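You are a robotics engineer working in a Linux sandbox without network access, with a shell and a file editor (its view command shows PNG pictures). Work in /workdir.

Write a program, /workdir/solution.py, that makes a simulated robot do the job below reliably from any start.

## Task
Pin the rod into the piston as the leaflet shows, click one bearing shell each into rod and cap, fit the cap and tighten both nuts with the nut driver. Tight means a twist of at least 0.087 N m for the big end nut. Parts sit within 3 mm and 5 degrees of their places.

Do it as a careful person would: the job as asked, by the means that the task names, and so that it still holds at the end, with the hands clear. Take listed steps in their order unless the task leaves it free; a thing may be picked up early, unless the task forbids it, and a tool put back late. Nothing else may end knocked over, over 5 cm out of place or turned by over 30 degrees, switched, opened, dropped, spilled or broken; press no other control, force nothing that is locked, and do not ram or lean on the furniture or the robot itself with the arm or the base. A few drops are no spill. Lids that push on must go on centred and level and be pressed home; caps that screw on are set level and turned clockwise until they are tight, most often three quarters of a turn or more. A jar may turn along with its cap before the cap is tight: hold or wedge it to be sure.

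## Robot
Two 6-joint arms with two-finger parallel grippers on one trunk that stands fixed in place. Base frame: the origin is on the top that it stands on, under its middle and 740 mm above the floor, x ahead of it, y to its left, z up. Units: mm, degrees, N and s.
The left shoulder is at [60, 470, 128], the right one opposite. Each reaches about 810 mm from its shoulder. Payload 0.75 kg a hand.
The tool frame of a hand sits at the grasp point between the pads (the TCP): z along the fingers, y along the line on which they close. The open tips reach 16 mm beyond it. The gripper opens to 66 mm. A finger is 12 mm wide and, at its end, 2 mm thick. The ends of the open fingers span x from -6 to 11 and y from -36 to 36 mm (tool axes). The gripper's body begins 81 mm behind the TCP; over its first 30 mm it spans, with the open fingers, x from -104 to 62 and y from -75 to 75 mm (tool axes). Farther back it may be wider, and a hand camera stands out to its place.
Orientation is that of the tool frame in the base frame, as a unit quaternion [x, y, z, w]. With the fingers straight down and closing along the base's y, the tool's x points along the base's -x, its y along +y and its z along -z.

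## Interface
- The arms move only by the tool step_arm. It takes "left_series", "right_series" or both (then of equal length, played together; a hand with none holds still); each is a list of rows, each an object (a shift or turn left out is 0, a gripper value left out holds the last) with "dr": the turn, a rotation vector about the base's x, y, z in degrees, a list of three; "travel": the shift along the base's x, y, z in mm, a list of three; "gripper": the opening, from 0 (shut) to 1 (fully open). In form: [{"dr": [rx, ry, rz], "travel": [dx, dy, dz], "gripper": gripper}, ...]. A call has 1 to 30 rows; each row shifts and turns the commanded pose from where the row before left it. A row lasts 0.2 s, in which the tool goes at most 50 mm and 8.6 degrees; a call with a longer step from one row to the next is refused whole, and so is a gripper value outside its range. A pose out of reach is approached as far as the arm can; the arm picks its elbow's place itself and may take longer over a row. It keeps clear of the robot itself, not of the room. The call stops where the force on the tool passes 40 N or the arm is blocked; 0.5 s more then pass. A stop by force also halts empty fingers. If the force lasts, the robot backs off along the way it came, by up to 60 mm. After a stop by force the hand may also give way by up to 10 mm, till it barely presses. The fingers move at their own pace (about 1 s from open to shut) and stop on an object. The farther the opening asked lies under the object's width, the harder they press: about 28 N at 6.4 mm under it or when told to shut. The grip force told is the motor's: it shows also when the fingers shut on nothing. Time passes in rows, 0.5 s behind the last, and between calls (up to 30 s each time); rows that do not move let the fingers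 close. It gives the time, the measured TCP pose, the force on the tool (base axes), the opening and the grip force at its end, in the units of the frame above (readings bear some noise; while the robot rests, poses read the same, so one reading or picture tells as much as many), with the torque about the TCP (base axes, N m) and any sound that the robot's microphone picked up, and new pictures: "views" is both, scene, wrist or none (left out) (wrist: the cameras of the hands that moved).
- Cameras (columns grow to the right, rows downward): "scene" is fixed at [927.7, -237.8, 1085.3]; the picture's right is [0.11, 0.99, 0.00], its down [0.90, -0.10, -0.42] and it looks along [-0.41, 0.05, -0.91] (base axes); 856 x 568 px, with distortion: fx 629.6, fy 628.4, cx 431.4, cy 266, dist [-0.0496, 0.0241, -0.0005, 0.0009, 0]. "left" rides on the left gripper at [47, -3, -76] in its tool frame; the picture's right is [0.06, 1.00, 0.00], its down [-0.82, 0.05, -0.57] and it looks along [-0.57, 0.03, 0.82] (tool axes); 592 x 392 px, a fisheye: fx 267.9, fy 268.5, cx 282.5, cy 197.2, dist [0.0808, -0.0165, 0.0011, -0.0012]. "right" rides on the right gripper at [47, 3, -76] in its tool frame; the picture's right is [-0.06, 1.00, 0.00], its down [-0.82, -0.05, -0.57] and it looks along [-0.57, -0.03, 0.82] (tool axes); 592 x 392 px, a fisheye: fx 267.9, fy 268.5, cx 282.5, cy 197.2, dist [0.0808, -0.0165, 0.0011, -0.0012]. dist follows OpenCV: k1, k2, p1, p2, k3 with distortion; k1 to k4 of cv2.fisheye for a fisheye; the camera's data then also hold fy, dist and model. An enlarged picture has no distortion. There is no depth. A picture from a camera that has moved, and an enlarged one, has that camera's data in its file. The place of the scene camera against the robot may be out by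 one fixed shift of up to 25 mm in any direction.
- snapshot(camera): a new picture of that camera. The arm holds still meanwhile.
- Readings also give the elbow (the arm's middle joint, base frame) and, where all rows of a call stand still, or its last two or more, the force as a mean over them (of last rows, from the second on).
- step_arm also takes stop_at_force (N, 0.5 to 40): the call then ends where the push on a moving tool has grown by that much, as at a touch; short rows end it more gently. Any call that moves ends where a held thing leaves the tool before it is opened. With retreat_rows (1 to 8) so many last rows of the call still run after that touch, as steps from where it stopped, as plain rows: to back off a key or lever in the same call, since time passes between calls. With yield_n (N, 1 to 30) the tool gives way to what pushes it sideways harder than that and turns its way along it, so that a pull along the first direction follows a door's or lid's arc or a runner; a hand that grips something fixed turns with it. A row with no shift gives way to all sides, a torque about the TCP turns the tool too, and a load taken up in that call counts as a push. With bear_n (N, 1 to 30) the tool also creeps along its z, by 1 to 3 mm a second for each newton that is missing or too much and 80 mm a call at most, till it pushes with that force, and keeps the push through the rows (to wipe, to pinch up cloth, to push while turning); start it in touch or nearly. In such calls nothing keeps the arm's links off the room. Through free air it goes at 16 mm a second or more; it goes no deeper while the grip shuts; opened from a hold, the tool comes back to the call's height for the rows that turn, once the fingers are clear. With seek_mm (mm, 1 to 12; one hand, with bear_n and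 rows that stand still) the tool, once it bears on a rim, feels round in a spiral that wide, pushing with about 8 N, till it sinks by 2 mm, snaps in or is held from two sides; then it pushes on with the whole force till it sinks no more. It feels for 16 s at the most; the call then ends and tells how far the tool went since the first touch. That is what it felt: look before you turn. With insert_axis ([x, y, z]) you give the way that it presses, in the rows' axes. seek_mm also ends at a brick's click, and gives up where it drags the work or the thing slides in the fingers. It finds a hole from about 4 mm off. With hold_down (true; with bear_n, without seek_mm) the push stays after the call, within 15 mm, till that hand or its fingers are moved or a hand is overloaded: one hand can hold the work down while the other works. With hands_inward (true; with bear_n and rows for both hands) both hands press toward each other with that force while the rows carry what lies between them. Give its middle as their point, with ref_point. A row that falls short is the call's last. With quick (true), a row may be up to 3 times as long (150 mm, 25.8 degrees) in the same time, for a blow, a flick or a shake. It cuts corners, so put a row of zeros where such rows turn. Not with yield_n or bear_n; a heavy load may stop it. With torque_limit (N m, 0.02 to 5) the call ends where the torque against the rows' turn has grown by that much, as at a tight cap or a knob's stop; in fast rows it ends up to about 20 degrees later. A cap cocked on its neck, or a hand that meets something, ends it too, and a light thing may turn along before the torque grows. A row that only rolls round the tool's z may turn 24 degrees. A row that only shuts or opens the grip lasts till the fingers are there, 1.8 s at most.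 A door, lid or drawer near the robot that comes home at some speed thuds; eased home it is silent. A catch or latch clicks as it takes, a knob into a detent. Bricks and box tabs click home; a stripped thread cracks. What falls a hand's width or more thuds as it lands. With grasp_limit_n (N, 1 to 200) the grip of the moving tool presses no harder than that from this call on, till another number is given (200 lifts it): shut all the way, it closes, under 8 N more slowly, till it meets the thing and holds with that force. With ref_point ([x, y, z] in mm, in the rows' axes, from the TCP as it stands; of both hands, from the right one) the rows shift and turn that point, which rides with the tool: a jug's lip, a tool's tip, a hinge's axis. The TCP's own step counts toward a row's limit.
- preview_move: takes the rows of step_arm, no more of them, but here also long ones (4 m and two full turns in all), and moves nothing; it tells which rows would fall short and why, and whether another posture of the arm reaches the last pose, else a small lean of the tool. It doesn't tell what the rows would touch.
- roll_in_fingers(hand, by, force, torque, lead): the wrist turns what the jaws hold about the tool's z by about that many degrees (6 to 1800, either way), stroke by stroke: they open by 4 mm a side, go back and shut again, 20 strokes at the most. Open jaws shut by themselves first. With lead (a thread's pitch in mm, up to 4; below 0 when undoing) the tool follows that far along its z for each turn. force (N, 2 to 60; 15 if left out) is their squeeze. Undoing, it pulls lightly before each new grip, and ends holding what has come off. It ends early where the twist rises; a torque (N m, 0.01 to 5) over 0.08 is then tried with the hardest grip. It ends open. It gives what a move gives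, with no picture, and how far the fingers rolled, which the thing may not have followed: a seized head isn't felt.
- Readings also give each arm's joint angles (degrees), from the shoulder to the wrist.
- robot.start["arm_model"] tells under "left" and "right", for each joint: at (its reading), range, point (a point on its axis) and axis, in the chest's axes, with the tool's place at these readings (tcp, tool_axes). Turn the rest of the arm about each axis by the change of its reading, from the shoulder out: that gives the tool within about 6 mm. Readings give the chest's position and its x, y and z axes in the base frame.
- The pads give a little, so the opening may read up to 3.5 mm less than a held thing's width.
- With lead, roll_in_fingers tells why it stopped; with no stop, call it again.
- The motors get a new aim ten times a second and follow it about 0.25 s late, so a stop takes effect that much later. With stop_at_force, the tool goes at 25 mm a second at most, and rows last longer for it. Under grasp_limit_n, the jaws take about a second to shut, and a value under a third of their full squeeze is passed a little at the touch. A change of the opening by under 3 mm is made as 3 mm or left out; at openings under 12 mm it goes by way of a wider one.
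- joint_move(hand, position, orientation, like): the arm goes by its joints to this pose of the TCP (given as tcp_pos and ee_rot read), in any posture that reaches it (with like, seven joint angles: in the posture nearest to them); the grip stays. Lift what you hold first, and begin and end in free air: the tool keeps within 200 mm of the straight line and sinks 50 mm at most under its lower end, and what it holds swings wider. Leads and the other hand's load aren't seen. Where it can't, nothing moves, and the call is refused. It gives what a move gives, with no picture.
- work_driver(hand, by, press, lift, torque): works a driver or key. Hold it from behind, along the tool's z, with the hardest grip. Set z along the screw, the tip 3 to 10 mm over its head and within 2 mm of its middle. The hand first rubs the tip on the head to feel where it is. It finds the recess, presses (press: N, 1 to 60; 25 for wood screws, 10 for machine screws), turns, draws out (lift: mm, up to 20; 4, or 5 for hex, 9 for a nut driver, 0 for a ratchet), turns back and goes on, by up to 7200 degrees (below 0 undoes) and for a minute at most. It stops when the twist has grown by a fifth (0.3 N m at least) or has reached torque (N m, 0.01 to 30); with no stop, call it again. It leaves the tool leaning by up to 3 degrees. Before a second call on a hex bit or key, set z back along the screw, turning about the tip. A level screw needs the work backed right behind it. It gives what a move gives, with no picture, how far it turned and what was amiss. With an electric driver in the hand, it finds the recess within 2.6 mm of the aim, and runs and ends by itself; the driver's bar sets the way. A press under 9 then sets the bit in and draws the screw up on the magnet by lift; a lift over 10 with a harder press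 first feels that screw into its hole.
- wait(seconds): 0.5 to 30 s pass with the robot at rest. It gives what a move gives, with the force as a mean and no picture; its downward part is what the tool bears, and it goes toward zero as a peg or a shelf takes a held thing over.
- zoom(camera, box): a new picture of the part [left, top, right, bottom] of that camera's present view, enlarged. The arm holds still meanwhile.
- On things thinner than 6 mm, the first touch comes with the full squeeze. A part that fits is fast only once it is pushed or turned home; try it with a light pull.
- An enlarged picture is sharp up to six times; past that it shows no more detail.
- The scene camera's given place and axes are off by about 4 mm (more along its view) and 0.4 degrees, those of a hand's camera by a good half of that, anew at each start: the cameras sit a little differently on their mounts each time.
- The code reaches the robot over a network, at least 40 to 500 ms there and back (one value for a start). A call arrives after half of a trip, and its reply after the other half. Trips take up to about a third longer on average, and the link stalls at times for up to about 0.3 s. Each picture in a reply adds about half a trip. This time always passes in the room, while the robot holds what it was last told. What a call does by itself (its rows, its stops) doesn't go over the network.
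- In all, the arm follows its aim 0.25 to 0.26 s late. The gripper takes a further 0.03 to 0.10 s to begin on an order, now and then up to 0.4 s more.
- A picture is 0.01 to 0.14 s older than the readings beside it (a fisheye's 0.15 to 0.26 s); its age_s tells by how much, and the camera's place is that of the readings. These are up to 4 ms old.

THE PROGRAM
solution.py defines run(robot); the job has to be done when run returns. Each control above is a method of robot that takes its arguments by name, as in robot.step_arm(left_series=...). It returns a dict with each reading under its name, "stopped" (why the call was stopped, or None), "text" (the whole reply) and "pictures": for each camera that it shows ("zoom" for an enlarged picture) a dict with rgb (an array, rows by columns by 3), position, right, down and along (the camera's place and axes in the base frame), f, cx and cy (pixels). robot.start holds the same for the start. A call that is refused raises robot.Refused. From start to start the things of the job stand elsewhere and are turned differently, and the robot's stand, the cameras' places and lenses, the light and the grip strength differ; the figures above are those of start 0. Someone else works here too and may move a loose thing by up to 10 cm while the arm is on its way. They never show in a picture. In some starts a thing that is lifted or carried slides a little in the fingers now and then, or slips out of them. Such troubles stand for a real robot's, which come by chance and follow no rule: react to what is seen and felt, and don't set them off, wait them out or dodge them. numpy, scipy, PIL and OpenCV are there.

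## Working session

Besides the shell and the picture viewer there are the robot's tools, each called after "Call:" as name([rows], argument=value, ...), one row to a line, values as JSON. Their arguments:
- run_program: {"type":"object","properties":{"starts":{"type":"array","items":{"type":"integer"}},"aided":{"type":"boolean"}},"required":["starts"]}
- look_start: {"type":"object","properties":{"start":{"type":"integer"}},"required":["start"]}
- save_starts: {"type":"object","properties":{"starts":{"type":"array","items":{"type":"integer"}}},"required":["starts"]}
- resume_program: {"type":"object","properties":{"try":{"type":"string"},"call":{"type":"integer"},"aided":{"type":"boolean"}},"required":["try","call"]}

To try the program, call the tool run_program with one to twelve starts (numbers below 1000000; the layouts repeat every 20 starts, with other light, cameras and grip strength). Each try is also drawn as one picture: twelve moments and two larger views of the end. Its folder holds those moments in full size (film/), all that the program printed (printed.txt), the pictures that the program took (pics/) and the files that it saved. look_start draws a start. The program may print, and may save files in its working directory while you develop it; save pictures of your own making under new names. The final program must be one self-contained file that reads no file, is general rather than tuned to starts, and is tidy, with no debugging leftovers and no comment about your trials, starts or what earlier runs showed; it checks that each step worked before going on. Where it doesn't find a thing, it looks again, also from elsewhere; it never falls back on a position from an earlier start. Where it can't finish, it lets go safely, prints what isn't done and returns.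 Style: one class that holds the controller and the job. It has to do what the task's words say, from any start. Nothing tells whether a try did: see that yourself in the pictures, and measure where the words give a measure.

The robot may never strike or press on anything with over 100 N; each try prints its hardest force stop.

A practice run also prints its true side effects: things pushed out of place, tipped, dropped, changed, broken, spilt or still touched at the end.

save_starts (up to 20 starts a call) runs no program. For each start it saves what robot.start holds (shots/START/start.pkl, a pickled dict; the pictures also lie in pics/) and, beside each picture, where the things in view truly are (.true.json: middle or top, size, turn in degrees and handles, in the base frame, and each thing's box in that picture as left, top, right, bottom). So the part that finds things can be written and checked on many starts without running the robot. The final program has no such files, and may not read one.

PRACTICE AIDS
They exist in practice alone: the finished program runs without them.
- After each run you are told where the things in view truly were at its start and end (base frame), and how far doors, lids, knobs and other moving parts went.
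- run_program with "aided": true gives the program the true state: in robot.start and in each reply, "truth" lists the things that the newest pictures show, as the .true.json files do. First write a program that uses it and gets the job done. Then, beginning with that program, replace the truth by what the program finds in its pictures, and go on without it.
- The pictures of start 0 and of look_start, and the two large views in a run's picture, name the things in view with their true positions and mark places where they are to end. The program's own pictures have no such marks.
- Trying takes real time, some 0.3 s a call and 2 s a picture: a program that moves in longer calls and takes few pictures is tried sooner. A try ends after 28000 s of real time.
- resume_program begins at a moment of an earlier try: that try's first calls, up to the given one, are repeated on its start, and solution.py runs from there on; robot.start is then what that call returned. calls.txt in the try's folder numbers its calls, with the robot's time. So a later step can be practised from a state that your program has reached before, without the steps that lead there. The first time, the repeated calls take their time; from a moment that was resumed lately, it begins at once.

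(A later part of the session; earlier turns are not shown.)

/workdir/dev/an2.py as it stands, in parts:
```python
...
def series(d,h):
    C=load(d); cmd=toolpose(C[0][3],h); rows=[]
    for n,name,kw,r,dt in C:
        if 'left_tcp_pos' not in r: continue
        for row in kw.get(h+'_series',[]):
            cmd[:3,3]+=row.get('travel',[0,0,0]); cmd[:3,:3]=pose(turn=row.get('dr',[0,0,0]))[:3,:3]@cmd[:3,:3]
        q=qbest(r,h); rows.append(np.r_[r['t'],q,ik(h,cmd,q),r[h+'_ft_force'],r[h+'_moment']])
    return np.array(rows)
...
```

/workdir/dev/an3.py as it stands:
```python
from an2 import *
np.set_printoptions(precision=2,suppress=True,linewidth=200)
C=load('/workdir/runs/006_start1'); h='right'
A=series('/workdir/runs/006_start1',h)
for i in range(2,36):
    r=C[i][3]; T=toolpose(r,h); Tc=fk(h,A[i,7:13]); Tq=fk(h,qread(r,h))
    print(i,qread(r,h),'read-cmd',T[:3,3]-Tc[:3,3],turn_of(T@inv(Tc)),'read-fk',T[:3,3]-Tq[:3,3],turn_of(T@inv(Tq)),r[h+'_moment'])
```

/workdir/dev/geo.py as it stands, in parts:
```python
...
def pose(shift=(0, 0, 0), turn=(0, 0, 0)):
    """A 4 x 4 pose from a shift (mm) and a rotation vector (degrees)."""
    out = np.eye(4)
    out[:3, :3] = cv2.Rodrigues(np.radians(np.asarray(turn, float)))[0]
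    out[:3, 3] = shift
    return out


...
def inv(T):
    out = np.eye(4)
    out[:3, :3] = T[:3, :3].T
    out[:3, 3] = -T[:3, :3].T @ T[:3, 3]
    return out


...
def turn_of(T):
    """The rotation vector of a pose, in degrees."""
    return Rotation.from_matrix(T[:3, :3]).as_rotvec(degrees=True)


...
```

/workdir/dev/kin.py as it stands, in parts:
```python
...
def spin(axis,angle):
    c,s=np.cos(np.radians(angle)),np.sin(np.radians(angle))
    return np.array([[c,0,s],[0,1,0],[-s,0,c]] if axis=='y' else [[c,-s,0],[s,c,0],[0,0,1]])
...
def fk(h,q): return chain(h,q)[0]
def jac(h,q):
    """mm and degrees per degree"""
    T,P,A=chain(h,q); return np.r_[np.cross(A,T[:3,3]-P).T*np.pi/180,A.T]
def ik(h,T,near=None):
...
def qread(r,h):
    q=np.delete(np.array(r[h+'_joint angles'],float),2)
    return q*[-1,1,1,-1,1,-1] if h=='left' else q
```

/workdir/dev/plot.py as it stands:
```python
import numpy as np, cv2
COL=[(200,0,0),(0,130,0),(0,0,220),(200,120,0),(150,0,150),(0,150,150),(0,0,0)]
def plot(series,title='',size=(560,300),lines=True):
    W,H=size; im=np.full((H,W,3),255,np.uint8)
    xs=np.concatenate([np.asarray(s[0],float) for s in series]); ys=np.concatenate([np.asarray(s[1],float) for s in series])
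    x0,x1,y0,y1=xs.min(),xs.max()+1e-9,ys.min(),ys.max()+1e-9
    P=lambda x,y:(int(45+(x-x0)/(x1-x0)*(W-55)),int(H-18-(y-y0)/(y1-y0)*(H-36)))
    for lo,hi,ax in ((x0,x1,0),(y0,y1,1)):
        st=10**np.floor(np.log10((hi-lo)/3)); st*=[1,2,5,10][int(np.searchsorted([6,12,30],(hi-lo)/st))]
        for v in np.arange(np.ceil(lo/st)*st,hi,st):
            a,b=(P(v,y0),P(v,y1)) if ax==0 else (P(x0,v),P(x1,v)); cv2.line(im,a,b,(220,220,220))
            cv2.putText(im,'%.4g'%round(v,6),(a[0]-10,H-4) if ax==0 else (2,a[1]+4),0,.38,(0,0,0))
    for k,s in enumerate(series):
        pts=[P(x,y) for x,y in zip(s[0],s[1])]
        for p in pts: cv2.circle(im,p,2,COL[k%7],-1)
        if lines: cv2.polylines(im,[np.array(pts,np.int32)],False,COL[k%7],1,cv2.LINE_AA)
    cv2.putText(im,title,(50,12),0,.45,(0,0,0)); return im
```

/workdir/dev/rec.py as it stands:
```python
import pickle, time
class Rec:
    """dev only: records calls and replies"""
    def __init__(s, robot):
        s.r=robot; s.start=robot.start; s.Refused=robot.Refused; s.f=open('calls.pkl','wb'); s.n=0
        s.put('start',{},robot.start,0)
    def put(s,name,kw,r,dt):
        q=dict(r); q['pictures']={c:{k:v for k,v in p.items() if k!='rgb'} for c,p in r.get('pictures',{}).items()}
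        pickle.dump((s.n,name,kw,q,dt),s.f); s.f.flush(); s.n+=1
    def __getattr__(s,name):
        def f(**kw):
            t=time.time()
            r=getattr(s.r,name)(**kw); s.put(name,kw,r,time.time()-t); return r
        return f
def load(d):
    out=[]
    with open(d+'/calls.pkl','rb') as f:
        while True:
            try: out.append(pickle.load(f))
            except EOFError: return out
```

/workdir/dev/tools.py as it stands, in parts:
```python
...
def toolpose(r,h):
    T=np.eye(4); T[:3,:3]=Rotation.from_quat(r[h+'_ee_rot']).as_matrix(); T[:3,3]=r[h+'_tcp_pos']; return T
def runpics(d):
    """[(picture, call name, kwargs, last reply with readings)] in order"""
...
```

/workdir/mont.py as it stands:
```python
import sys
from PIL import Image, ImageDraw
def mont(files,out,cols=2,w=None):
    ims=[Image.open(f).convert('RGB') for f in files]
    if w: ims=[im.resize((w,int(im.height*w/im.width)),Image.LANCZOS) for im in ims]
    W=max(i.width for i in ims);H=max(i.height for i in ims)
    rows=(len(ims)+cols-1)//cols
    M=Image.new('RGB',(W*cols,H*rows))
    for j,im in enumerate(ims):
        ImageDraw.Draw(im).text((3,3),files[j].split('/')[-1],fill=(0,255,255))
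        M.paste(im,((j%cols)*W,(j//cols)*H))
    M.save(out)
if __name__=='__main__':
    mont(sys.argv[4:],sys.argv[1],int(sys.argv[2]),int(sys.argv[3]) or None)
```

```bash
cd /workdir/dev; python an2.py; python an3.py | cut -c1-190
```

```text
2 [ 25.7  12.2 100.1 -37.8  31.8  52.4] read-cmd [ 0.8 -0.8  3.4] [-0.63 -0.03 -0.88] read-fk [-0.3  -0.38  0.06] [ 0.07 -0.09 -0.07] [-0.06, 0.16, -0.14]
3 [ 25.7  12.2 100.3 -38.   31.6  52.6] read-cmd [ 0.31 -1.96  3.22] [-0.83 -0.12 -0.65] read-fk [-0.4  -0.52 -0.13] [ 0.07  0.04 -0.12] [-0.06, -0.04, 0.04]
4 [ 25.9  12.4 100.3 -37.9  31.6  52.9] read-cmd [-0.37 -1.23  1.85] [-0.91 -0.07 -0.37] read-fk [-0.38 -0.72 -0.5 ] [-0.03  0.08 -0.03] [0.07, -0.14, 0.16]
5 [ 26.1  12.8 100.3 -37.9  32.2  53.6] read-cmd [-1.94 -1.9  -0.92] [-1.06  0.35 -0.86] read-fk [-0.48 -0.56  0.32] [ 0.05 -0.01 -0.11] [0.15, -0.12, 0.06]
6 [ 26.1  12.9 100.3 -37.5  32.2  53.7] read-cmd [-2.3  -2.37 -1.79] [-1.    0.4  -0.64] read-fk [-0.39 -0.52 -0.14] [-0.05 -0.01  0.09] [-0.04, -0.04, 0.05]
7 [ 26.1  13.  100.3 -37.5  32.2  53.8] read-cmd [-2.26 -3.35 -1.15] [-1.1   0.2  -0.62] read-fk [-0.31 -0.53  0.47] [ 0.01 -0.1  -0.05] [0.01, 0.03, -0.07]
8 [ 26.2  13.3 100.3 -37.2  32.2  53.8] read-cmd [-2.71 -3.13 -3.01] [-1.14  0.36 -0.45] read-fk [-0.16 -0.57  0.72] [ 0.05 -0.13 -0.09] [0.03, -0.16, 0.14]
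9 [ 26.3  13.5  99.9 -36.8  32.8  54.1] read-cmd [-2.85 -3.52 -3.37] [-1.11  0.63 -0.74] read-fk [-0.28 -0.48 -0.26] [-0.01 -0.01 -0.02] [0.04, -0.12, 0.14]
10 [ 26.3  13.6  99.9 -37.2  32.8  54.1] read-cmd [-2.31 -2.93 -3.81] [-1.33  0.73 -0.89] read-fk [-0.23 -0.43  0.74] [-0.05 -0.03 -0.09] [-0.04, 0.14, -0.14]
11 [ 26.3  13.6  99.9 -37.7  32.4  54.2] read-cmd [-0.96 -1.35 -3.85] [-1.06  0.42 -0.73] read-fk [-0.09 -0.37  0.56] [ 0.14 -0.1  -0.03] [-0.03, 0.13, -0.14]
12 [ 26.3  13.6  99.9 -37.8  32.3  54.1] read-cmd [-0.6  -0.27 -4.49] [-1.06  0.51 -0.79] read-fk [-0.06 -0.44  0.62] [ 0.05 -0.1  -0.03] [-0.14, 0.07, -0.04]
13 [ 26.1  13.5 100.  -37.6  32.2  53.5] read-cmd [-0.24 -0.8  -6.02] [-1.16  0.82 -0.9 ] read-fk [ 0.13 -0.48 -0.14] [-0.06 -0.03 -0.11] [-0.06, 0.12, -0.09]
14 [ 26.1  13.5 100.4 -38.4  31.6  53.8] read-cmd [-0.67  0.27 -8.45] [-1.14  0.66 -0.71] read-fk [-0.48 -0.36 -0.54] [ 0.05 -0.05 -0.13] [-0.1, 0.16, -0.14]
15 [ 25.9  13.5 100.6 -38.4  31.5  53.5] read-cmd [-0.29  0.04 -9.58] [-1.19  0.86 -0.67] read-fk [-0.1   0.31  0.5 ] [ 0.06 -0.18  0.07] [-0.12, 0.1, -0.08]
16 [ 25.8  13.5 100.7 -38.3  31.3  53. ] read-cmd [ -0.1  -0.4 -11.2] [-1.18  1.21 -0.74] read-fk [-0.09 -0.68  0.32] [ 0.06 -0.05 -0.09] [-0.15, 0.09, -0.06]
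17 [ 25.7  13.3 100.7 -38.   31.2  52. ] read-cmd [ -0.31   0.96 -11.02] [-1.36  1.4  -0.38] read-fk [-0.49  0.   -0.24] [-0.    0.06 -0.05] [-0.04, 0.16, -0.11]
18 [ 25.6  13.2 100.8 -38.2  31.1  52.2] read-cmd [ -0.01   0.32 -11.44] [-1.12  1.35 -0.72] read-fk [-0.51 -0.58 -0.31] [ 0.01 -0.05 -0.05] [-0.1, 0.12, -0.09]
19 [ 25.6  12.7 101.5 -39.1  30.6  52.5] read-cmd [ -0.7    0.57 -10.55] [-1.24  1.03 -0.47] read-fk [ 0.04 -0.27  0.16] [ 0.02 -0.08  0.01] [-0.04, 0.19, -0.15]
20 [ 25.4  12.5 101.6 -39.   30.5  52. ] read-cmd [ -0.98   0.32 -10.76] [-1.28  1.13 -0.43] read-fk [-0.53  0.11 -0.3 ] [-0.04 -0.08  0.11] [-0.18, 0.08, -0.05]
21 [ 25.3  12.5 101.6 -38.7  30.4  51.4] read-cmd [ -0.86   0.76 -11.77] [-1.13  1.58 -0.57] read-fk [-0.67 -0.12 -0.24] [ 0.03  0.11 -0.05] [-0.12, 0.14, -0.11]
22 [ 25.3  12.4 101.8 -39.9  30.4  52.2] read-cmd [  0.07   0.3  -10.87] [-1.33  1.11 -0.72] read-fk [-0.2   0.14  0.82] [ 0.09 -0.16  0.13] [0.11, -0.02, 0.06]
23 [ 25.2  12.  102.2 -40.   29.7  51.9] read-cmd [ -0.39   0.84 -10.57] [-1.01  0.95 -0.65] read-fk [-0.45 -0.44  0.09] [ 0.12 -0.07 -0.13] [-0.16, 0.1, -0.11]
24 [ 25.2  12.  102.3 -39.4  29.8  51.5] read-cmd [ -1.13   0.3  -10.37] [-1.11  1.12 -0.37] read-fk [ 0.1  -0.17  0.83] [ 0.11 -0.1  -0.07] [0.04, -0.16, 0.15]
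25 [ 25.2  11.9 102.3 -39.3  29.9  51.5] read-cmd [-1.46 -0.84 -9.57] [-1.41  1.07 -0.18] read-fk [ 0.17 -0.18  0.06] [-0.06  0.04 -0.02] [0.06, -0.01, 0.03]
26 [ 25.2  11.9 102.3 -39.2  30.4  51.7] read-cmd [-2.68 -3.28 -9.56] [-1.54  1.12 -0.42] read-fk [-0.08 -0.37 -0.03] [ 0.06 -0.04 -0.02] [0.06, -0.09, 0.15]
27 [ 25.2  11.9 102.3 -39.2  30.3  52.1] read-cmd [-2.8  -4.03 -8.45] [-1.35  0.82 -0.52] read-fk [-0.23 -0.45  0.03] [ 0.11 -0.09 -0.13] [-0.13, 0.16, -0.11]
28 [ 25.3  11.9 102.  -38.8  30.6  52.1] read-cmd [-3.01 -3.78 -6.44] [-1.35  0.73 -0.45] read-fk [-0.44 -0.29 -0.13] [ 0.01 -0.04 -0.06] [0.06, -0.18, 0.16]
29 [ 25.6  11.9 101.9 -39.1  30.9  53.2] read-cmd [-3.51 -3.54 -4.82] [-1.18  0.53 -0.8 ] read-fk [-0.24 -0.73 -0.01] [-0.02  0.   -0.12] [0.01, 0.05, 0.0]
30 [ 25.6  11.9 101.5 -38.   31.3  52.4] read-cmd [-3.4 -3.4 -3.1] [-1.02  0.69 -0.54] read-fk [ 0.03 -0.49 -0.3 ] [ 0.05  0.03 -0.  ] [0.05, -0.12, 0.13]
31 [ 25.6  12.2 101.3 -37.9  31.4  52.4] read-cmd [-3.09 -3.16 -2.58] [-1.17  0.5  -0.42] read-fk [-0.22  0.44  0.88] [ 0.11 -0.16 -0.01] [0.12, -0.02, 0.02]
32 [ 25.7  12.4 101.1 -37.5  31.4  52.6] read-cmd [-2.97 -3.43 -3.25] [-0.97  0.66 -0.52] read-fk [-0.2  -0.59  0.11] [ 0.03  0.04 -0.15] [0.16, -0.15, 0.08]
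33 [ 25.8  12.5 101.1 -37.9  31.4  53.3] read-cmd [-2.94 -3.4  -2.72] [-1.02  0.35 -0.35] read-fk [-0.24 -0.03  0.22] [0.06 0.02 0.03] [0.2, -0.12, 0.09]
34 [ 26.   12.6 101.1 -38.1  31.6  54. ] read-cmd [-3.6  -3.07 -2.69] [-1.08  0.15 -0.43] read-fk [-0.17  0.3   0.3 ] [ 0.03 -0.1   0.05] [0.2, -0.08, 0.09]
35 [ 26.   12.8 100.8 -37.3  31.8  53.8] read-cmd [-3.76 -3.25 -2.75] [-0.78  0.31 -0.49] read-fk [-0.42  0.14  0.15] [ 0.07 -0.1   0.04] [0.07, -0.14, 0.17]
```

View /workdir/pics/m.png

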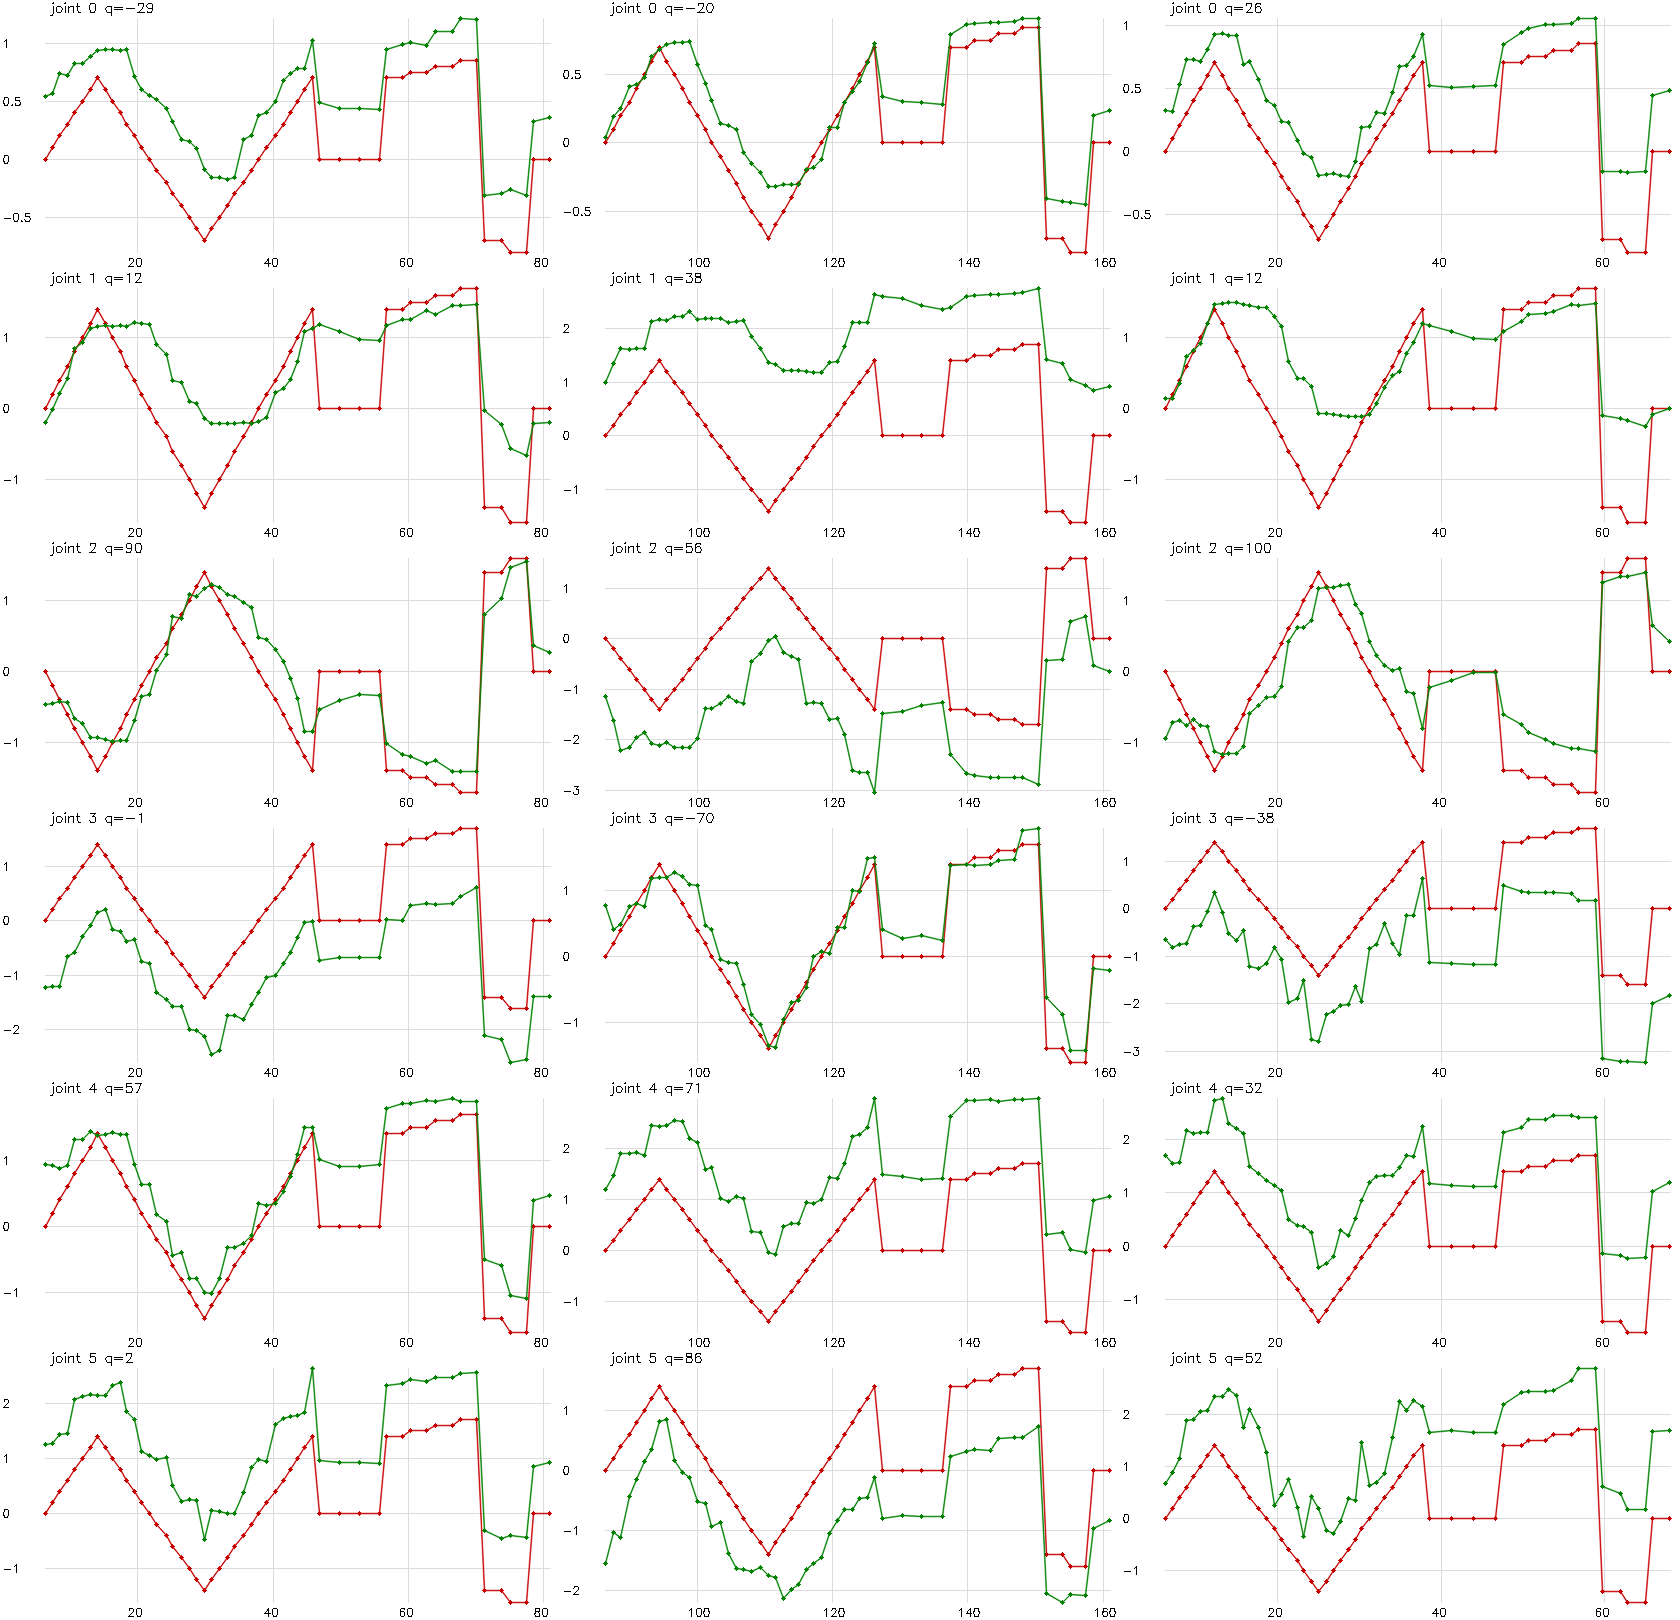

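```bash
cd /workdir; python - <<'E'
import sys; sys.path.insert(0,'/workdir/dev')
from tools import *
for p,name,kw,r in runpics('/workdir/runs/005_start8'):
    print(p['name'][-12:],name,kw,p['rgb'].shape,round(p['f']),p['cx'],p['cy'],r['left_finger_gap'],r['right_finger_gap'])
E
cat dev/tri2.py
```

```text
00_scene.png start {} (568, 856, 3) 764 431.4 266.0 66.0 66.0
00_right.png start {} (392, 592, 3) 268 282.5 197.2 66.0 66.0
000_left.png start {} (392, 592, 3) 268 282.5 197.2 66.0 66.0
004_zoom.png zoom {'camera': 'left', 'box': [130, 60, 440, 300]} (592, 592, 3) 430 289.9 332.2 66.0 66.0
007_zoom.png zoom {'camera': 'left', 'box': [130, 60, 440, 300]} (592, 592, 3) 430 289.9 332.2 29.9 66.0
009_zoom.png zoom {'camera': 'left', 'box': [130, 60, 440, 300]} (592, 592, 3) 430 289.9 332.2 9.9 66.0
011_zoom.png zoom {'camera': 'left', 'box': [130, 60, 440, 300]} (592, 592, 3) 430 289.9 332.2 0.0 66.0
015_zoom.png zoom {'camera': 'scene', 'box': [356, 108, 855, 454]} (569, 856, 3) 1235 141.8 259.2 66.0 66.0
016_zoom.png zoom {'camera': 'scene', 'box': [524, 321, 688, 430]} (569, 856, 3) 3937 -476.6 -284.6 66.0 66.0
018_zoom.png zoom {'camera': 'scene', 'box': [356, 108, 855, 454]} (569, 856, 3) 1235 141.8 259.2 66.0 66.0
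019_zoom.png zoom {'camera': 'scene', 'box': [524, 321, 688, 430]} (569, 856, 3) 3937 -476.6 -284.6 66.0 66.0
022_zoom.png zoom {'camera': 'scene', 'box': [356, 108, 855, 454]} (569, 856, 3) 1235 141.8 259.2 66.0 66.0
023_zoom.png zoom {'camera': 'scene', 'box': [524, 321, 688, 430]} (569, 856, 3) 3937 -476.6 -284.6 66.0 66.0
from tools import *
from scipy.optimize import least_squares
for h in ('left','right'):
    M=[]
    for s in range(20):
        st=pickle.load(open(f'/workdir/shots/{s}/start.pkl','rb')); M.append(twist_of(inv(toolpose(st,h))@camera_pose(st['pictures'][h])))
    print(h,np.mean(M,0).round(2),np.std(M,0).round(2))
    if h=='left': mount=pose(np.mean(M,0)[:3],np.mean(M,0)[3:])
R=runpics('/workdir/runs/005_start8'); R=[x for x in R if x[1]=='zoom']
print([x[3]['left_finger_gap'] for x in R[:4]])
def tri(side,*a):
    A=0;b=0
    for i,u in a:
        c=mount[:3,3]-[0,side*R[i][3]['left_finger_gap']/2,0]; d=mount[:3,:3]@rays(R[i][0],u)[0]; M=np.eye(3)-np.outer(d,d); A=A+M; b=b+M@c
    return np.linalg.solve(A,b).round(1)
print('R tip',tri(1,(0,(449,238)),(2,(323,231))),tri(1,(0,(438,277)),(2,(320,273))),'apex',tri(1,(0,(479,304)),(2,(335,297))))
print('L tip',tri(-1,(0,(149,221)),(2,(278,228))),tri(-1,(0,(154,260)),(1,(233,265))),'apex',tri(-1,(0,(115,284)),(2,(265,290))))
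print('R neck',tri(1,(1,(528,339)),(2,(428,334))),'hole corner',tri(1,(1,(517,436)),(2,(418,434))))
def on(i,us,y):
    out=[]
    for u in us:
        c=mount[:3,3]; d=mount[:3,:3]@rays(R[i][0],u)[0]; out.append((c+d*(y-c[1])/d[1]).round(1)[[0,2]])
    return out
print('R inner -x edge',on(0,[(438,277),(570,590)],33+0.5),'hole -x',on(0,[(590,528)],33.5))
# scene views of the hand: fit the hand's pose from picked finger tips, then back-project
cams=pickle.load(open('fit2.pkl','rb'))[1]; C=BOARD[8]@cams[8]
def hand(i,tips):
    T0=toolpose(R[i][3],'left')
    o=least_squares(lambda x:np.r_[np.ravel([project(R[i][0],apply(inv(C)@T0@pose(x[:3],x[3:]),p))[0]-u for p,u in tips]),x[:3]/2,x[3:]/1.],np.zeros(6)); print(o.x.round(1))
    return T0@pose(o.x[:3],o.x[3:])
def back(i,T,us,ax,val):
    L=inv(T)@C; return [tuple(int(v) for v in (L[:3,3]+(L[:3,:3]@rays(R[i][0],u)[0])*(val-L[ax,3])/(L[:3,:3]@rays(R[i][0],u)[0])[ax]).round()) for u in us]
T=hand(7,[((-6,-33,16),(240,458)),((-6,33,16),(600,476))])
print('finger outer',back(7,T,[(232,458),(133,245),(122,190),(126,130)],0,-20))
print('rail',back(6,T,[(303,352),(586,362),(308,297),(586,325)],0,-18),'box',back(6,T,[(420,385),(528,395),(425,320),(528,325)],0,-98))
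T=hand(8,[((6,-33,16),(420,525)),((-6,-33,16),(437,527))])
print('box side',back(8,T,[(645,333),(662,302),(585,246),(562,296),(515,290),(510,255)],1,0),'cam',back(8,T,[(327,335),(345,320),(366,338),(350,360)],1,0),'motor',back(8,T,[(381,215),(383,262),(470,258),(495,150),(412,130),(383,280)],1,0))
print('finger',back(9,T,[(335,290),(665,290),(390,510),(640,335),(400,215),(625,215)],1,-53),'rail end',back(9,T,[(405,215),(628,215),(415,85),(640,90)],1,-75))
```

```bash
cd /workdir; python mont.py pics/m.png 3 0 runs/005_start8/pics/{004,007,009,011}_zoom.png runs/004_start0/pics/{007,073}_zoom.png
```

```text
(no output)
```

View /workdir/pics/m.png

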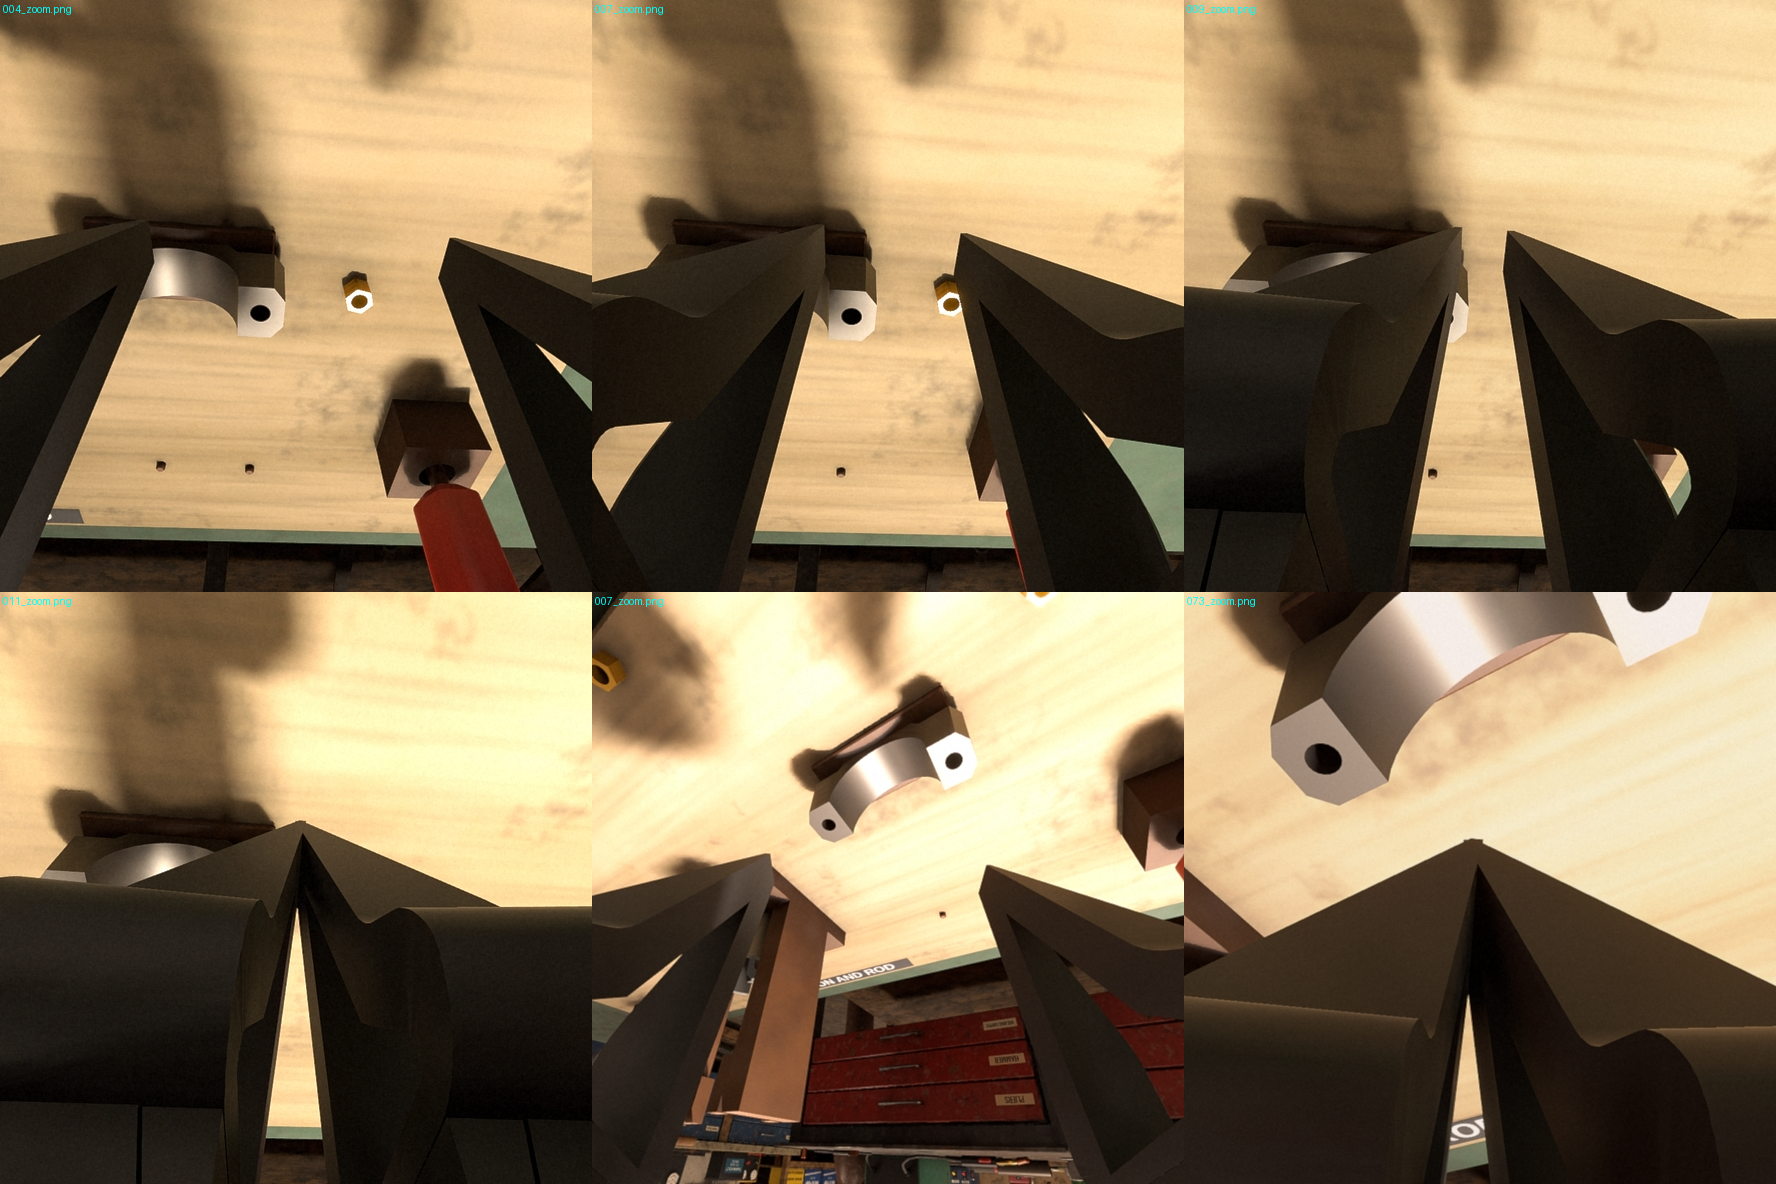

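```bash
cd /workdir; cat > solution.py <<'E'
import sys; sys.path.insert(0,'/workdir/dev')
import numpy as np
from rec import Rec
from tools import *
from kin import *
def tp(p,tilt,az,roll=0):
    T=pose(p); T[:3,:3]=spin('z',az)@spin('y',180-tilt)@spin('z',roll); return T
def run(robot):
    robot=Rec(robot); H=('left','right')
    cmd={h:toolpose(robot.start,h) for h in H}; qc={h:ik(h,cmd[h],qread(robot.start,h)) for h in H}
    def go(q,n=None,pad=0):
        n=n or int(max(np.abs((q[h]-qc[h])/[3,3,3,6,6,6]).max() for h in H))+1
        kw={}
        for h in H:
            rows=[]
            for k in range(n):
                T=fk(h,qc[h]+(q[h]-qc[h])*(k+1)/n); rows.append({'travel':list(T[:3,3]-cmd[h][:3,3]),'dr':list(turn_of(T@inv(cmd[h])))}); cmd[h]=T
            kw[h+'_series']=rows+[{}]*pad; qc[h]=q[h].copy()
        return robot.step_arm(**kw)
    def to(l,r): go({'left':ik('left',l,qc['left']),'right':ik('right',r,qc['right'])})
    to(tp((400,220,280),10,-20),tp((450,-620,300),10,0))
    to(tp((480,230,170),20,-30),tp((560,-300,170),25,0)); q0={h:qc[h].copy() for h in H}
    step=np.array([1,1,-1,1,1,1.])
    for k in range(8): robot.step_arm(left_series=[{}],right_series=[{}])
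    for k in range(8): robot.step_arm(left_series=[{'travel':[0,0,0.001]}],right_series=[{'travel':[0,0,0.001]}]); 
    for n,pad in ((1,0),(1,3),(6,0)):
        for k in range(12): go({h:q0[h]+step*1.5*(-1)**k for h in H},n,pad)
E
```

```text
(no output)
```

Call:
run_program(starts=[0])

```text
start 0: the program ran to its end; ended at 84 s after 54 calls; force stops 0; side effects: none; picture: runs/007_start0/film.png
truly, at the start (base frame, mm): forged piston rod middle [485.0, -130.0, 100.0], turned 90.0 degrees; wrist pin middle [615.0, -120.0, 35.0], turned 90.0 degrees; big end cap middle [485.0, 190.0, 34.0], turned 90.0 degrees; bearing shell middle [615.0, -240.0, 35.0], turned 90.0 degrees; bearing shell middle [515.0, -240.0, 35.0], turned 90.0 degrees; big end nut middle [395.0, 108.0, 20.0], turned 117.0 degrees; big end nut middle [457.0, 264.0, 20.0], turned -54.0 degrees; mailer leaflet middle [233.0, -860.0, 173.0], turned 90.0 degrees; piston leaflet middle [243.0, -34.0, 133.0], turned 90.0 degrees; stubby nut driver middle [575.0, 310.0, 64.0], turned 90.0 degrees; piston parts board middle [535.0, 30.0, 81.0], turned 90.0 degrees; slipper piston middle [555.0, 30.0, 41.0], turned 90.0 degrees; cylinder head leaflet middle [27.0, -860.0, 173.0], turned 90.0 degrees
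truly, at the end (base frame, mm): forged piston rod middle [485.0, -130.0, 100.0], turned 90.0 degrees; wrist pin middle [615.0, -120.0, 35.0], turned 90.0 degrees; big end cap middle [485.0, 190.0, 34.0], turned 90.0 degrees; bearing shell middle [615.0, -240.0, 35.0], turned 90.0 degrees; bearing shell middle [515.0, -240.0, 35.0], turned 90.0 degrees; big end nut middle [395.0, 108.0, 20.0], turned 117.0 degrees; big end nut middle [457.0, 264.0, 20.0], turned -54.0 degrees; stubby nut driver middle [575.0, 310.0, 64.0], turned 90.0 degrees; slipper piston middle [555.0, 30.0, 41.0], turned 90.0 degrees; piston parts board middle [535.0, 30.0, 81.0], turned 90.0 degrees; piston leaflet middle [243.0, -34.0, 133.0], turned 90.0 degrees
```

```bash
cd /workdir/dev; cat > an3.py <<'E'
from an2 import *
np.set_printoptions(precision=2,suppress=True,linewidth=200,sign=' ',floatmode='fixed')
d='/workdir/runs/007_start0'; C=load(d); h='left'
A=series(d,h)
for i in range(2,55):
    r=C[i][3]; T=toolpose(r,h); Tc=fk(h,A[i,7:13]); J=jac(h,A[i,1:7]); 
    tau=J[:3].T@A[i,13:16]*180/np.pi/1000+J[3:].T@A[i,16:19]
    print('%2d'%i,A[i,1:7]-A[i,7:13],T[:3,3]-Tc[:3,3],tau)
    if i in (10,18,30,42): print()
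E
python an3.py
```

```text
 2 [ 0.39 -0.32 -0.08 -0.90  0.55  0.74] [-1.20  1.30  2.50] [-0.29 -1.47 -1.11  0.03 -0.03  0.05]
 3 [ 0.40 -0.29 -0.07 -0.89  0.51  0.74] [-1.00  1.30  2.10] [ 0.47 -1.71 -1.47  0.23 -0.15  0.03]
 4 [ 0.40 -0.29  0.01 -0.90  0.43  0.74] [-1.10  1.30  1.80] [-0.47 -1.50 -1.34 -0.08 -0.20  0.05]
 5 [ 0.39 -0.28  0.05 -0.90  0.41  0.74] [-1.20  1.30  1.40] [-0.09 -1.16 -0.51  0.03  0.26  0.02]
 6 [ 0.41 -0.20  0.00 -0.92  0.43  0.75] [-1.20  1.30  1.10] [ 0.05 -1.50 -0.95  0.08  0.06  0.00]
 7 [ 0.40 -0.19  0.03 -0.92  0.43  0.75] [-1.30  1.30  0.90] [ 0.29 -0.76 -0.46  0.17  0.12  0.01]
 8 [ 0.41 -0.21  0.07 -0.92  0.41  0.75] [-1.40  1.40  0.80] [ 0.27 -1.28 -0.62  0.17  0.18  0.01]
 9 [ 0.41 -0.18  0.08 -0.93  0.43  0.74] [-1.40  1.40  0.50] [-0.42 -1.11 -0.65 -0.11  0.10  0.02]
10 [ 0.42 -0.17  0.10 -0.95  0.42  0.69] [-1.50  1.40  0.30] [-0.03 -0.98 -0.42  0.07  0.21  0.04]

11 [ 0.42 -0.17  0.12 -0.95  0.41  0.69] [-1.50  1.40  0.10] [-0.72 -1.11 -0.52 -0.22  0.20  0.01]
12 [ 0.42 -0.16  0.13 -0.95  0.40  0.69] [-1.50  1.40 -0.10] [ 0.01 -0.64 -0.35  0.02  0.11  0.00]
13 [ 0.41 -0.16  0.16 -0.95  0.34  0.69] [-1.50  1.40 -0.20] [ 0.06 -0.78 -0.19  0.05  0.27  0.02]
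14 [ 0.42 -0.16  0.20 -0.96  0.34  0.70] [-1.50  1.40 -0.40] [ 0.18 -0.28  0.28  0.11  0.39 -0.01]
15 [ 0.43 -0.15  0.24 -0.95  0.33  0.70] [-1.60  1.60 -0.70] [-0.43 -0.52 -0.01 -0.11  0.25  0.02]
16 [ 0.44 -0.15  0.25 -1.00  0.32  0.72] [-1.60  1.60 -0.81] [-0.20 -0.62 -0.12  0.00  0.23  0.06]
17 [ 0.45 -0.15  0.26 -1.00  0.32  0.72] [-1.60  1.70 -0.91] [-0.26 -0.19  0.16 -0.11  0.25 -0.03]
18 [ 0.45 -0.13  0.26 -1.00  0.32  0.72] [-1.60  1.70 -1.01] [ 0.18 -0.98 -0.59  0.10  0.07 -0.00]

19 [ 0.58 -0.36  0.92 -1.50 -0.18  1.08] [-3.02  1.91 -2.70] [ 0.39  0.93  2.99  0.03  1.63 -0.07]
20 [ 0.34  1.02 -0.01 -0.72  0.38  1.06] [-0.02  0.82 -8.87] [ 0.13 -0.15 -3.01  0.12 -1.89  0.06]
21 [ 0.82 -0.24  1.01 -1.59 -0.37  1.26] [-2.02  3.41 -4.00] [-0.12  0.46  2.58 -0.13  1.48 -0.04]
22 [ 0.86  1.41 -0.56 -1.06  0.89  1.66] [ 2.78  3.02 -9.47] [-0.05 -0.42 -3.09  0.03 -1.85  0.07]
23 [ 0.50 -0.20  0.62 -1.25 -0.21  0.69] [-1.82  1.41 -2.00] [ 0.30  0.96  2.90 -0.05  1.54 -0.10]
24 [ 0.44  1.70 -0.88 -0.68  0.80  1.03] [ 2.78  0.22 -9.67] [-0.08 -0.41 -3.04  0.05 -1.85  0.05]
25 [ 0.53  0.12  0.15 -1.40  0.24  0.66] [-1.22  0.81 -2.40] [ 0.38  0.38  2.75  0.03  1.69 -0.06]
26 [ 0.05  1.18 -0.70 -1.09  1.00  0.81] [-0.82 -2.78 -6.67] [-0.37  0.24 -2.89 -0.08 -2.10  0.03]
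27 [ 0.36 -0.41  0.67 -1.57  0.27  0.55] [-4.52  0.21 -1.00] [ 0.35  0.70  2.85 -0.01  1.58 -0.09]
28 [ 0.32  1.02 -0.30 -0.72  0.69  1.05] [-0.02  0.52 -7.37] [ 0.03 -0.41 -3.39  0.07 -2.10  0.06]
29 [ 0.74 -0.36  0.55 -1.55  0.20  1.16] [-2.12  2.91 -0.80] [ 0.52  0.70  2.76  0.07  1.57 -0.08]
30 [ 0.51  1.07  0.32 -0.80  0.13  0.93] [  0.18   2.02 -11.17] [ 0.20  0.17 -3.07  0.16 -2.08  0.07]

31 [ 0.92 -0.21  0.95 -1.49 -0.20  1.50] [-1.62  4.41 -4.20] [ 0.38  1.06  3.22  0.05  1.70 -0.02]
32 [ 0.52  1.31  0.09 -1.06  0.21  1.24] [  0.68   1.12 -11.77] [ 0.18  0.02 -3.04  0.09 -1.95  0.06]
33 [ 0.84  0.07  0.35 -1.27  0.14  1.32] [-0.22  3.91 -3.10] [ 0.29  0.50  2.80  0.04  1.65 -0.06]
34 [ 0.76  1.12 -0.01 -1.16  0.19  1.66] [ 1.68  2.42 -9.37] [-0.27 -0.06 -2.99 -0.04 -1.88  0.08]
35 [ 0.59 -0.04  0.30 -1.10  0.11  0.96] [-0.52  2.21 -1.80] [ 0.24  1.04  3.28 -0.03  1.76 -0.06]
36 [ 0.44  1.41 -0.62 -0.87  0.84  1.18] [ 1.28  0.32 -8.87] [-0.35 -0.04 -3.04 -0.11 -1.93  0.04]
37 [ 0.53 -0.08  0.07 -1.29  0.48  1.24] [-1.52  1.51 -0.30] [ 0.42  1.05  3.31  0.17  1.81 -0.02]
38 [ 0.29  1.27 -0.84 -0.90  1.15  0.94] [ 0.48 -0.78 -6.67] [-0.24 -0.09 -3.06 -0.08 -1.98  0.03]
39 [ 0.36 -0.07  0.00 -1.21  0.62  0.56] [-2.32  0.41 -0.20] [ 0.31  0.59  2.96  0.06  1.72 -0.00]
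40 [ 0.45  1.26 -0.74 -0.96  0.96  1.30] [ 1.08  0.42 -6.87] [ 0.16  0.27 -2.61  0.07 -1.77  0.00]
41 [ 0.53 -0.08 -0.18 -1.38  0.80  1.03] [-1.62  1.21  0.80] [ 0.38  0.88  2.75  0.05  1.52 -0.08]
42 [ 0.49  0.99 -0.51 -0.95  0.88  1.09] [ 0.68  0.92 -5.97] [ 0.16  0.73 -1.44  0.14 -1.25  0.07]

43 [ 0.35 -0.51  0.82 -1.30 -0.10  0.68] [-3.62  0.71 -0.90] [-0.05  1.16  3.06 -0.13  1.55 -0.05]
44 [ 0.61  1.41 -0.70 -0.93  1.03  1.14] [ 1.58  1.72 -8.57] [ 0.06  0.17 -2.97  0.09 -2.01  0.06]
45 [ 0.36 -0.27  0.34 -1.35  0.38  0.74] [-3.02  0.41 -0.50] [ 0.13  0.83  3.01 -0.04  1.65 -0.03]
46 [ 0.60  1.08 -0.35 -0.87  0.84  1.24] [ 0.88  2.22 -7.87] [-0.14 -0.47 -3.32 -0.03 -2.00  0.00]
47 [ 0.18 -0.29  0.43 -1.22  0.34  0.47] [-3.82 -0.49 -0.70] [ 0.17  0.53  2.77 -0.03  1.62 -0.06]
48 [ 0.55  1.42 -0.74 -0.98  0.94  1.13] [ 1.78  0.82 -8.27] [-0.14  0.06 -3.10  0.03 -2.06  0.05]
49 [ 0.12 -0.30  0.68 -1.20  0.23  0.55] [-4.62 -0.59 -2.00] [-0.57  0.60  2.69 -0.32  1.52 -0.07]
50 [ 0.80  1.49 -0.88 -0.83  1.13  1.53] [ 3.18  3.12 -8.27] [ 0.15 -0.06 -3.08  0.15 -1.95  0.08]
51 [ 0.08 -0.19  0.42 -1.07  0.26  0.35] [-3.62 -0.89 -1.40] [ 0.21  0.72  3.21 -0.01  1.84 -0.02]
52 [ 0.40  1.04 -0.19 -0.76  0.95  0.97] [-0.82  1.62 -8.67] [-0.01 -0.02 -2.97 -0.01 -1.90  0.02]
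53 [ 0.22 -0.47  0.76 -1.39  0.11  0.68] [-4.62 -0.19 -1.00] [ 0.17  0.61  3.00 -0.05  1.75 -0.06]
54 [ 0.52  1.01 -0.09 -0.87  0.40  1.27] [ 0.78  1.62 -8.37] [-0.36  0.39 -2.50 -0.07 -1.73  0.05]
```

```bash
cd /workdir; python - <<'E'
s=open('solution.py').read()
s=s[:s.index("    step=np.array")]
s+='''    for size,n in ((0.04,20),(0.1,10),(0.3,1),(0.3,5),(0.6,1),(0.6,3),(1.5,1)):
        robot.step_arm(left_series=[{'travel':[0,-12,0]}],right_series=[{'travel':[0,-12,0]}])
        robot.step_arm(left_series=[{'travel':[0,4,0]}],right_series=[{'travel':[0,4,0]}])
        for k in range(10): robot.step_arm(left_series=[{'travel':[0,size,0]}]*n,right_series=[{'travel':[0,size,0]}]*n)
'''
open('solution.py','w').write(s)
E
cat > dev/an3.py <<'E'
from an2 import *
np.set_printoptions(precision=1,suppress=True,linewidth=200,sign=' ',floatmode='fixed')
d='/workdir/runs/008_start0'; C=load(d)
for h in ('left','right'):
  A=series(d,h)
  for b in range(7):
    I=range(4+12*b,15+12*b); E=np.array([toolpose(C[i][3],h)[:3,3]-fk(h,A[i,7:13])[:3,3] for i in I])
    rows=C[I[3]][2]['left_series']; print(rows[0]['travel'][1],len(rows),'y',E[:,1],'x',E[:,0])
E
```

```text
(no output)
```

Call:
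run_program(starts=[0])

```text
start 0: the program ran to its end; ended at 169 s after 86 calls; force stops 0; side effects: none; picture: runs/008_start0/film.png
truly, at the start (base frame, mm): forged piston rod middle [485.0, -130.0, 100.0], turned 90.0 degrees; wrist pin middle [615.0, -120.0, 35.0], turned 90.0 degrees; big end cap middle [485.0, 190.0, 34.0], turned 90.0 degrees; bearing shell middle [615.0, -240.0, 35.0], turned 90.0 degrees; bearing shell middle [515.0, -240.0, 35.0], turned 90.0 degrees; big end nut middle [395.0, 108.0, 20.0], turned 117.0 degrees; big end nut middle [457.0, 264.0, 20.0], turned -54.0 degrees; mailer leaflet middle [233.0, -860.0, 173.0], turned 90.0 degrees; piston leaflet middle [243.0, -34.0, 133.0], turned 90.0 degrees; stubby nut driver middle [575.0, 310.0, 64.0], turned 90.0 degrees; piston parts board middle [535.0, 30.0, 81.0], turned 90.0 degrees; slipper piston middle [555.0, 30.0, 41.0], turned 90.0 degrees; cylinder head leaflet middle [27.0, -860.0, 173.0], turned 90.0 degrees
truly, at the end (base frame, mm): forged piston rod middle [485.0, -130.0, 100.0], turned 90.0 degrees; wrist pin middle [615.0, -120.0, 35.0], turned 90.0 degrees; big end cap middle [485.0, 190.0, 34.0], turned 90.0 degrees; bearing shell middle [615.0, -240.0, 35.0], turned 90.0 degrees; bearing shell middle [515.0, -240.0, 35.0], turned 90.0 degrees; big end nut middle [395.0, 108.0, 20.0], turned 117.0 degrees; big end nut middle [457.0, 264.0, 20.0], turned -54.0 degrees; stubby nut driver middle [575.0, 310.0, 64.0], turned 90.0 degrees; slipper piston middle [555.0, 30.0, 41.0], turned 90.0 degrees; piston parts board middle [535.0, 30.0, 81.0], turned 90.0 degrees; piston leaflet middle [243.0, -34.0, 133.0], turned 90.0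 degrees
```

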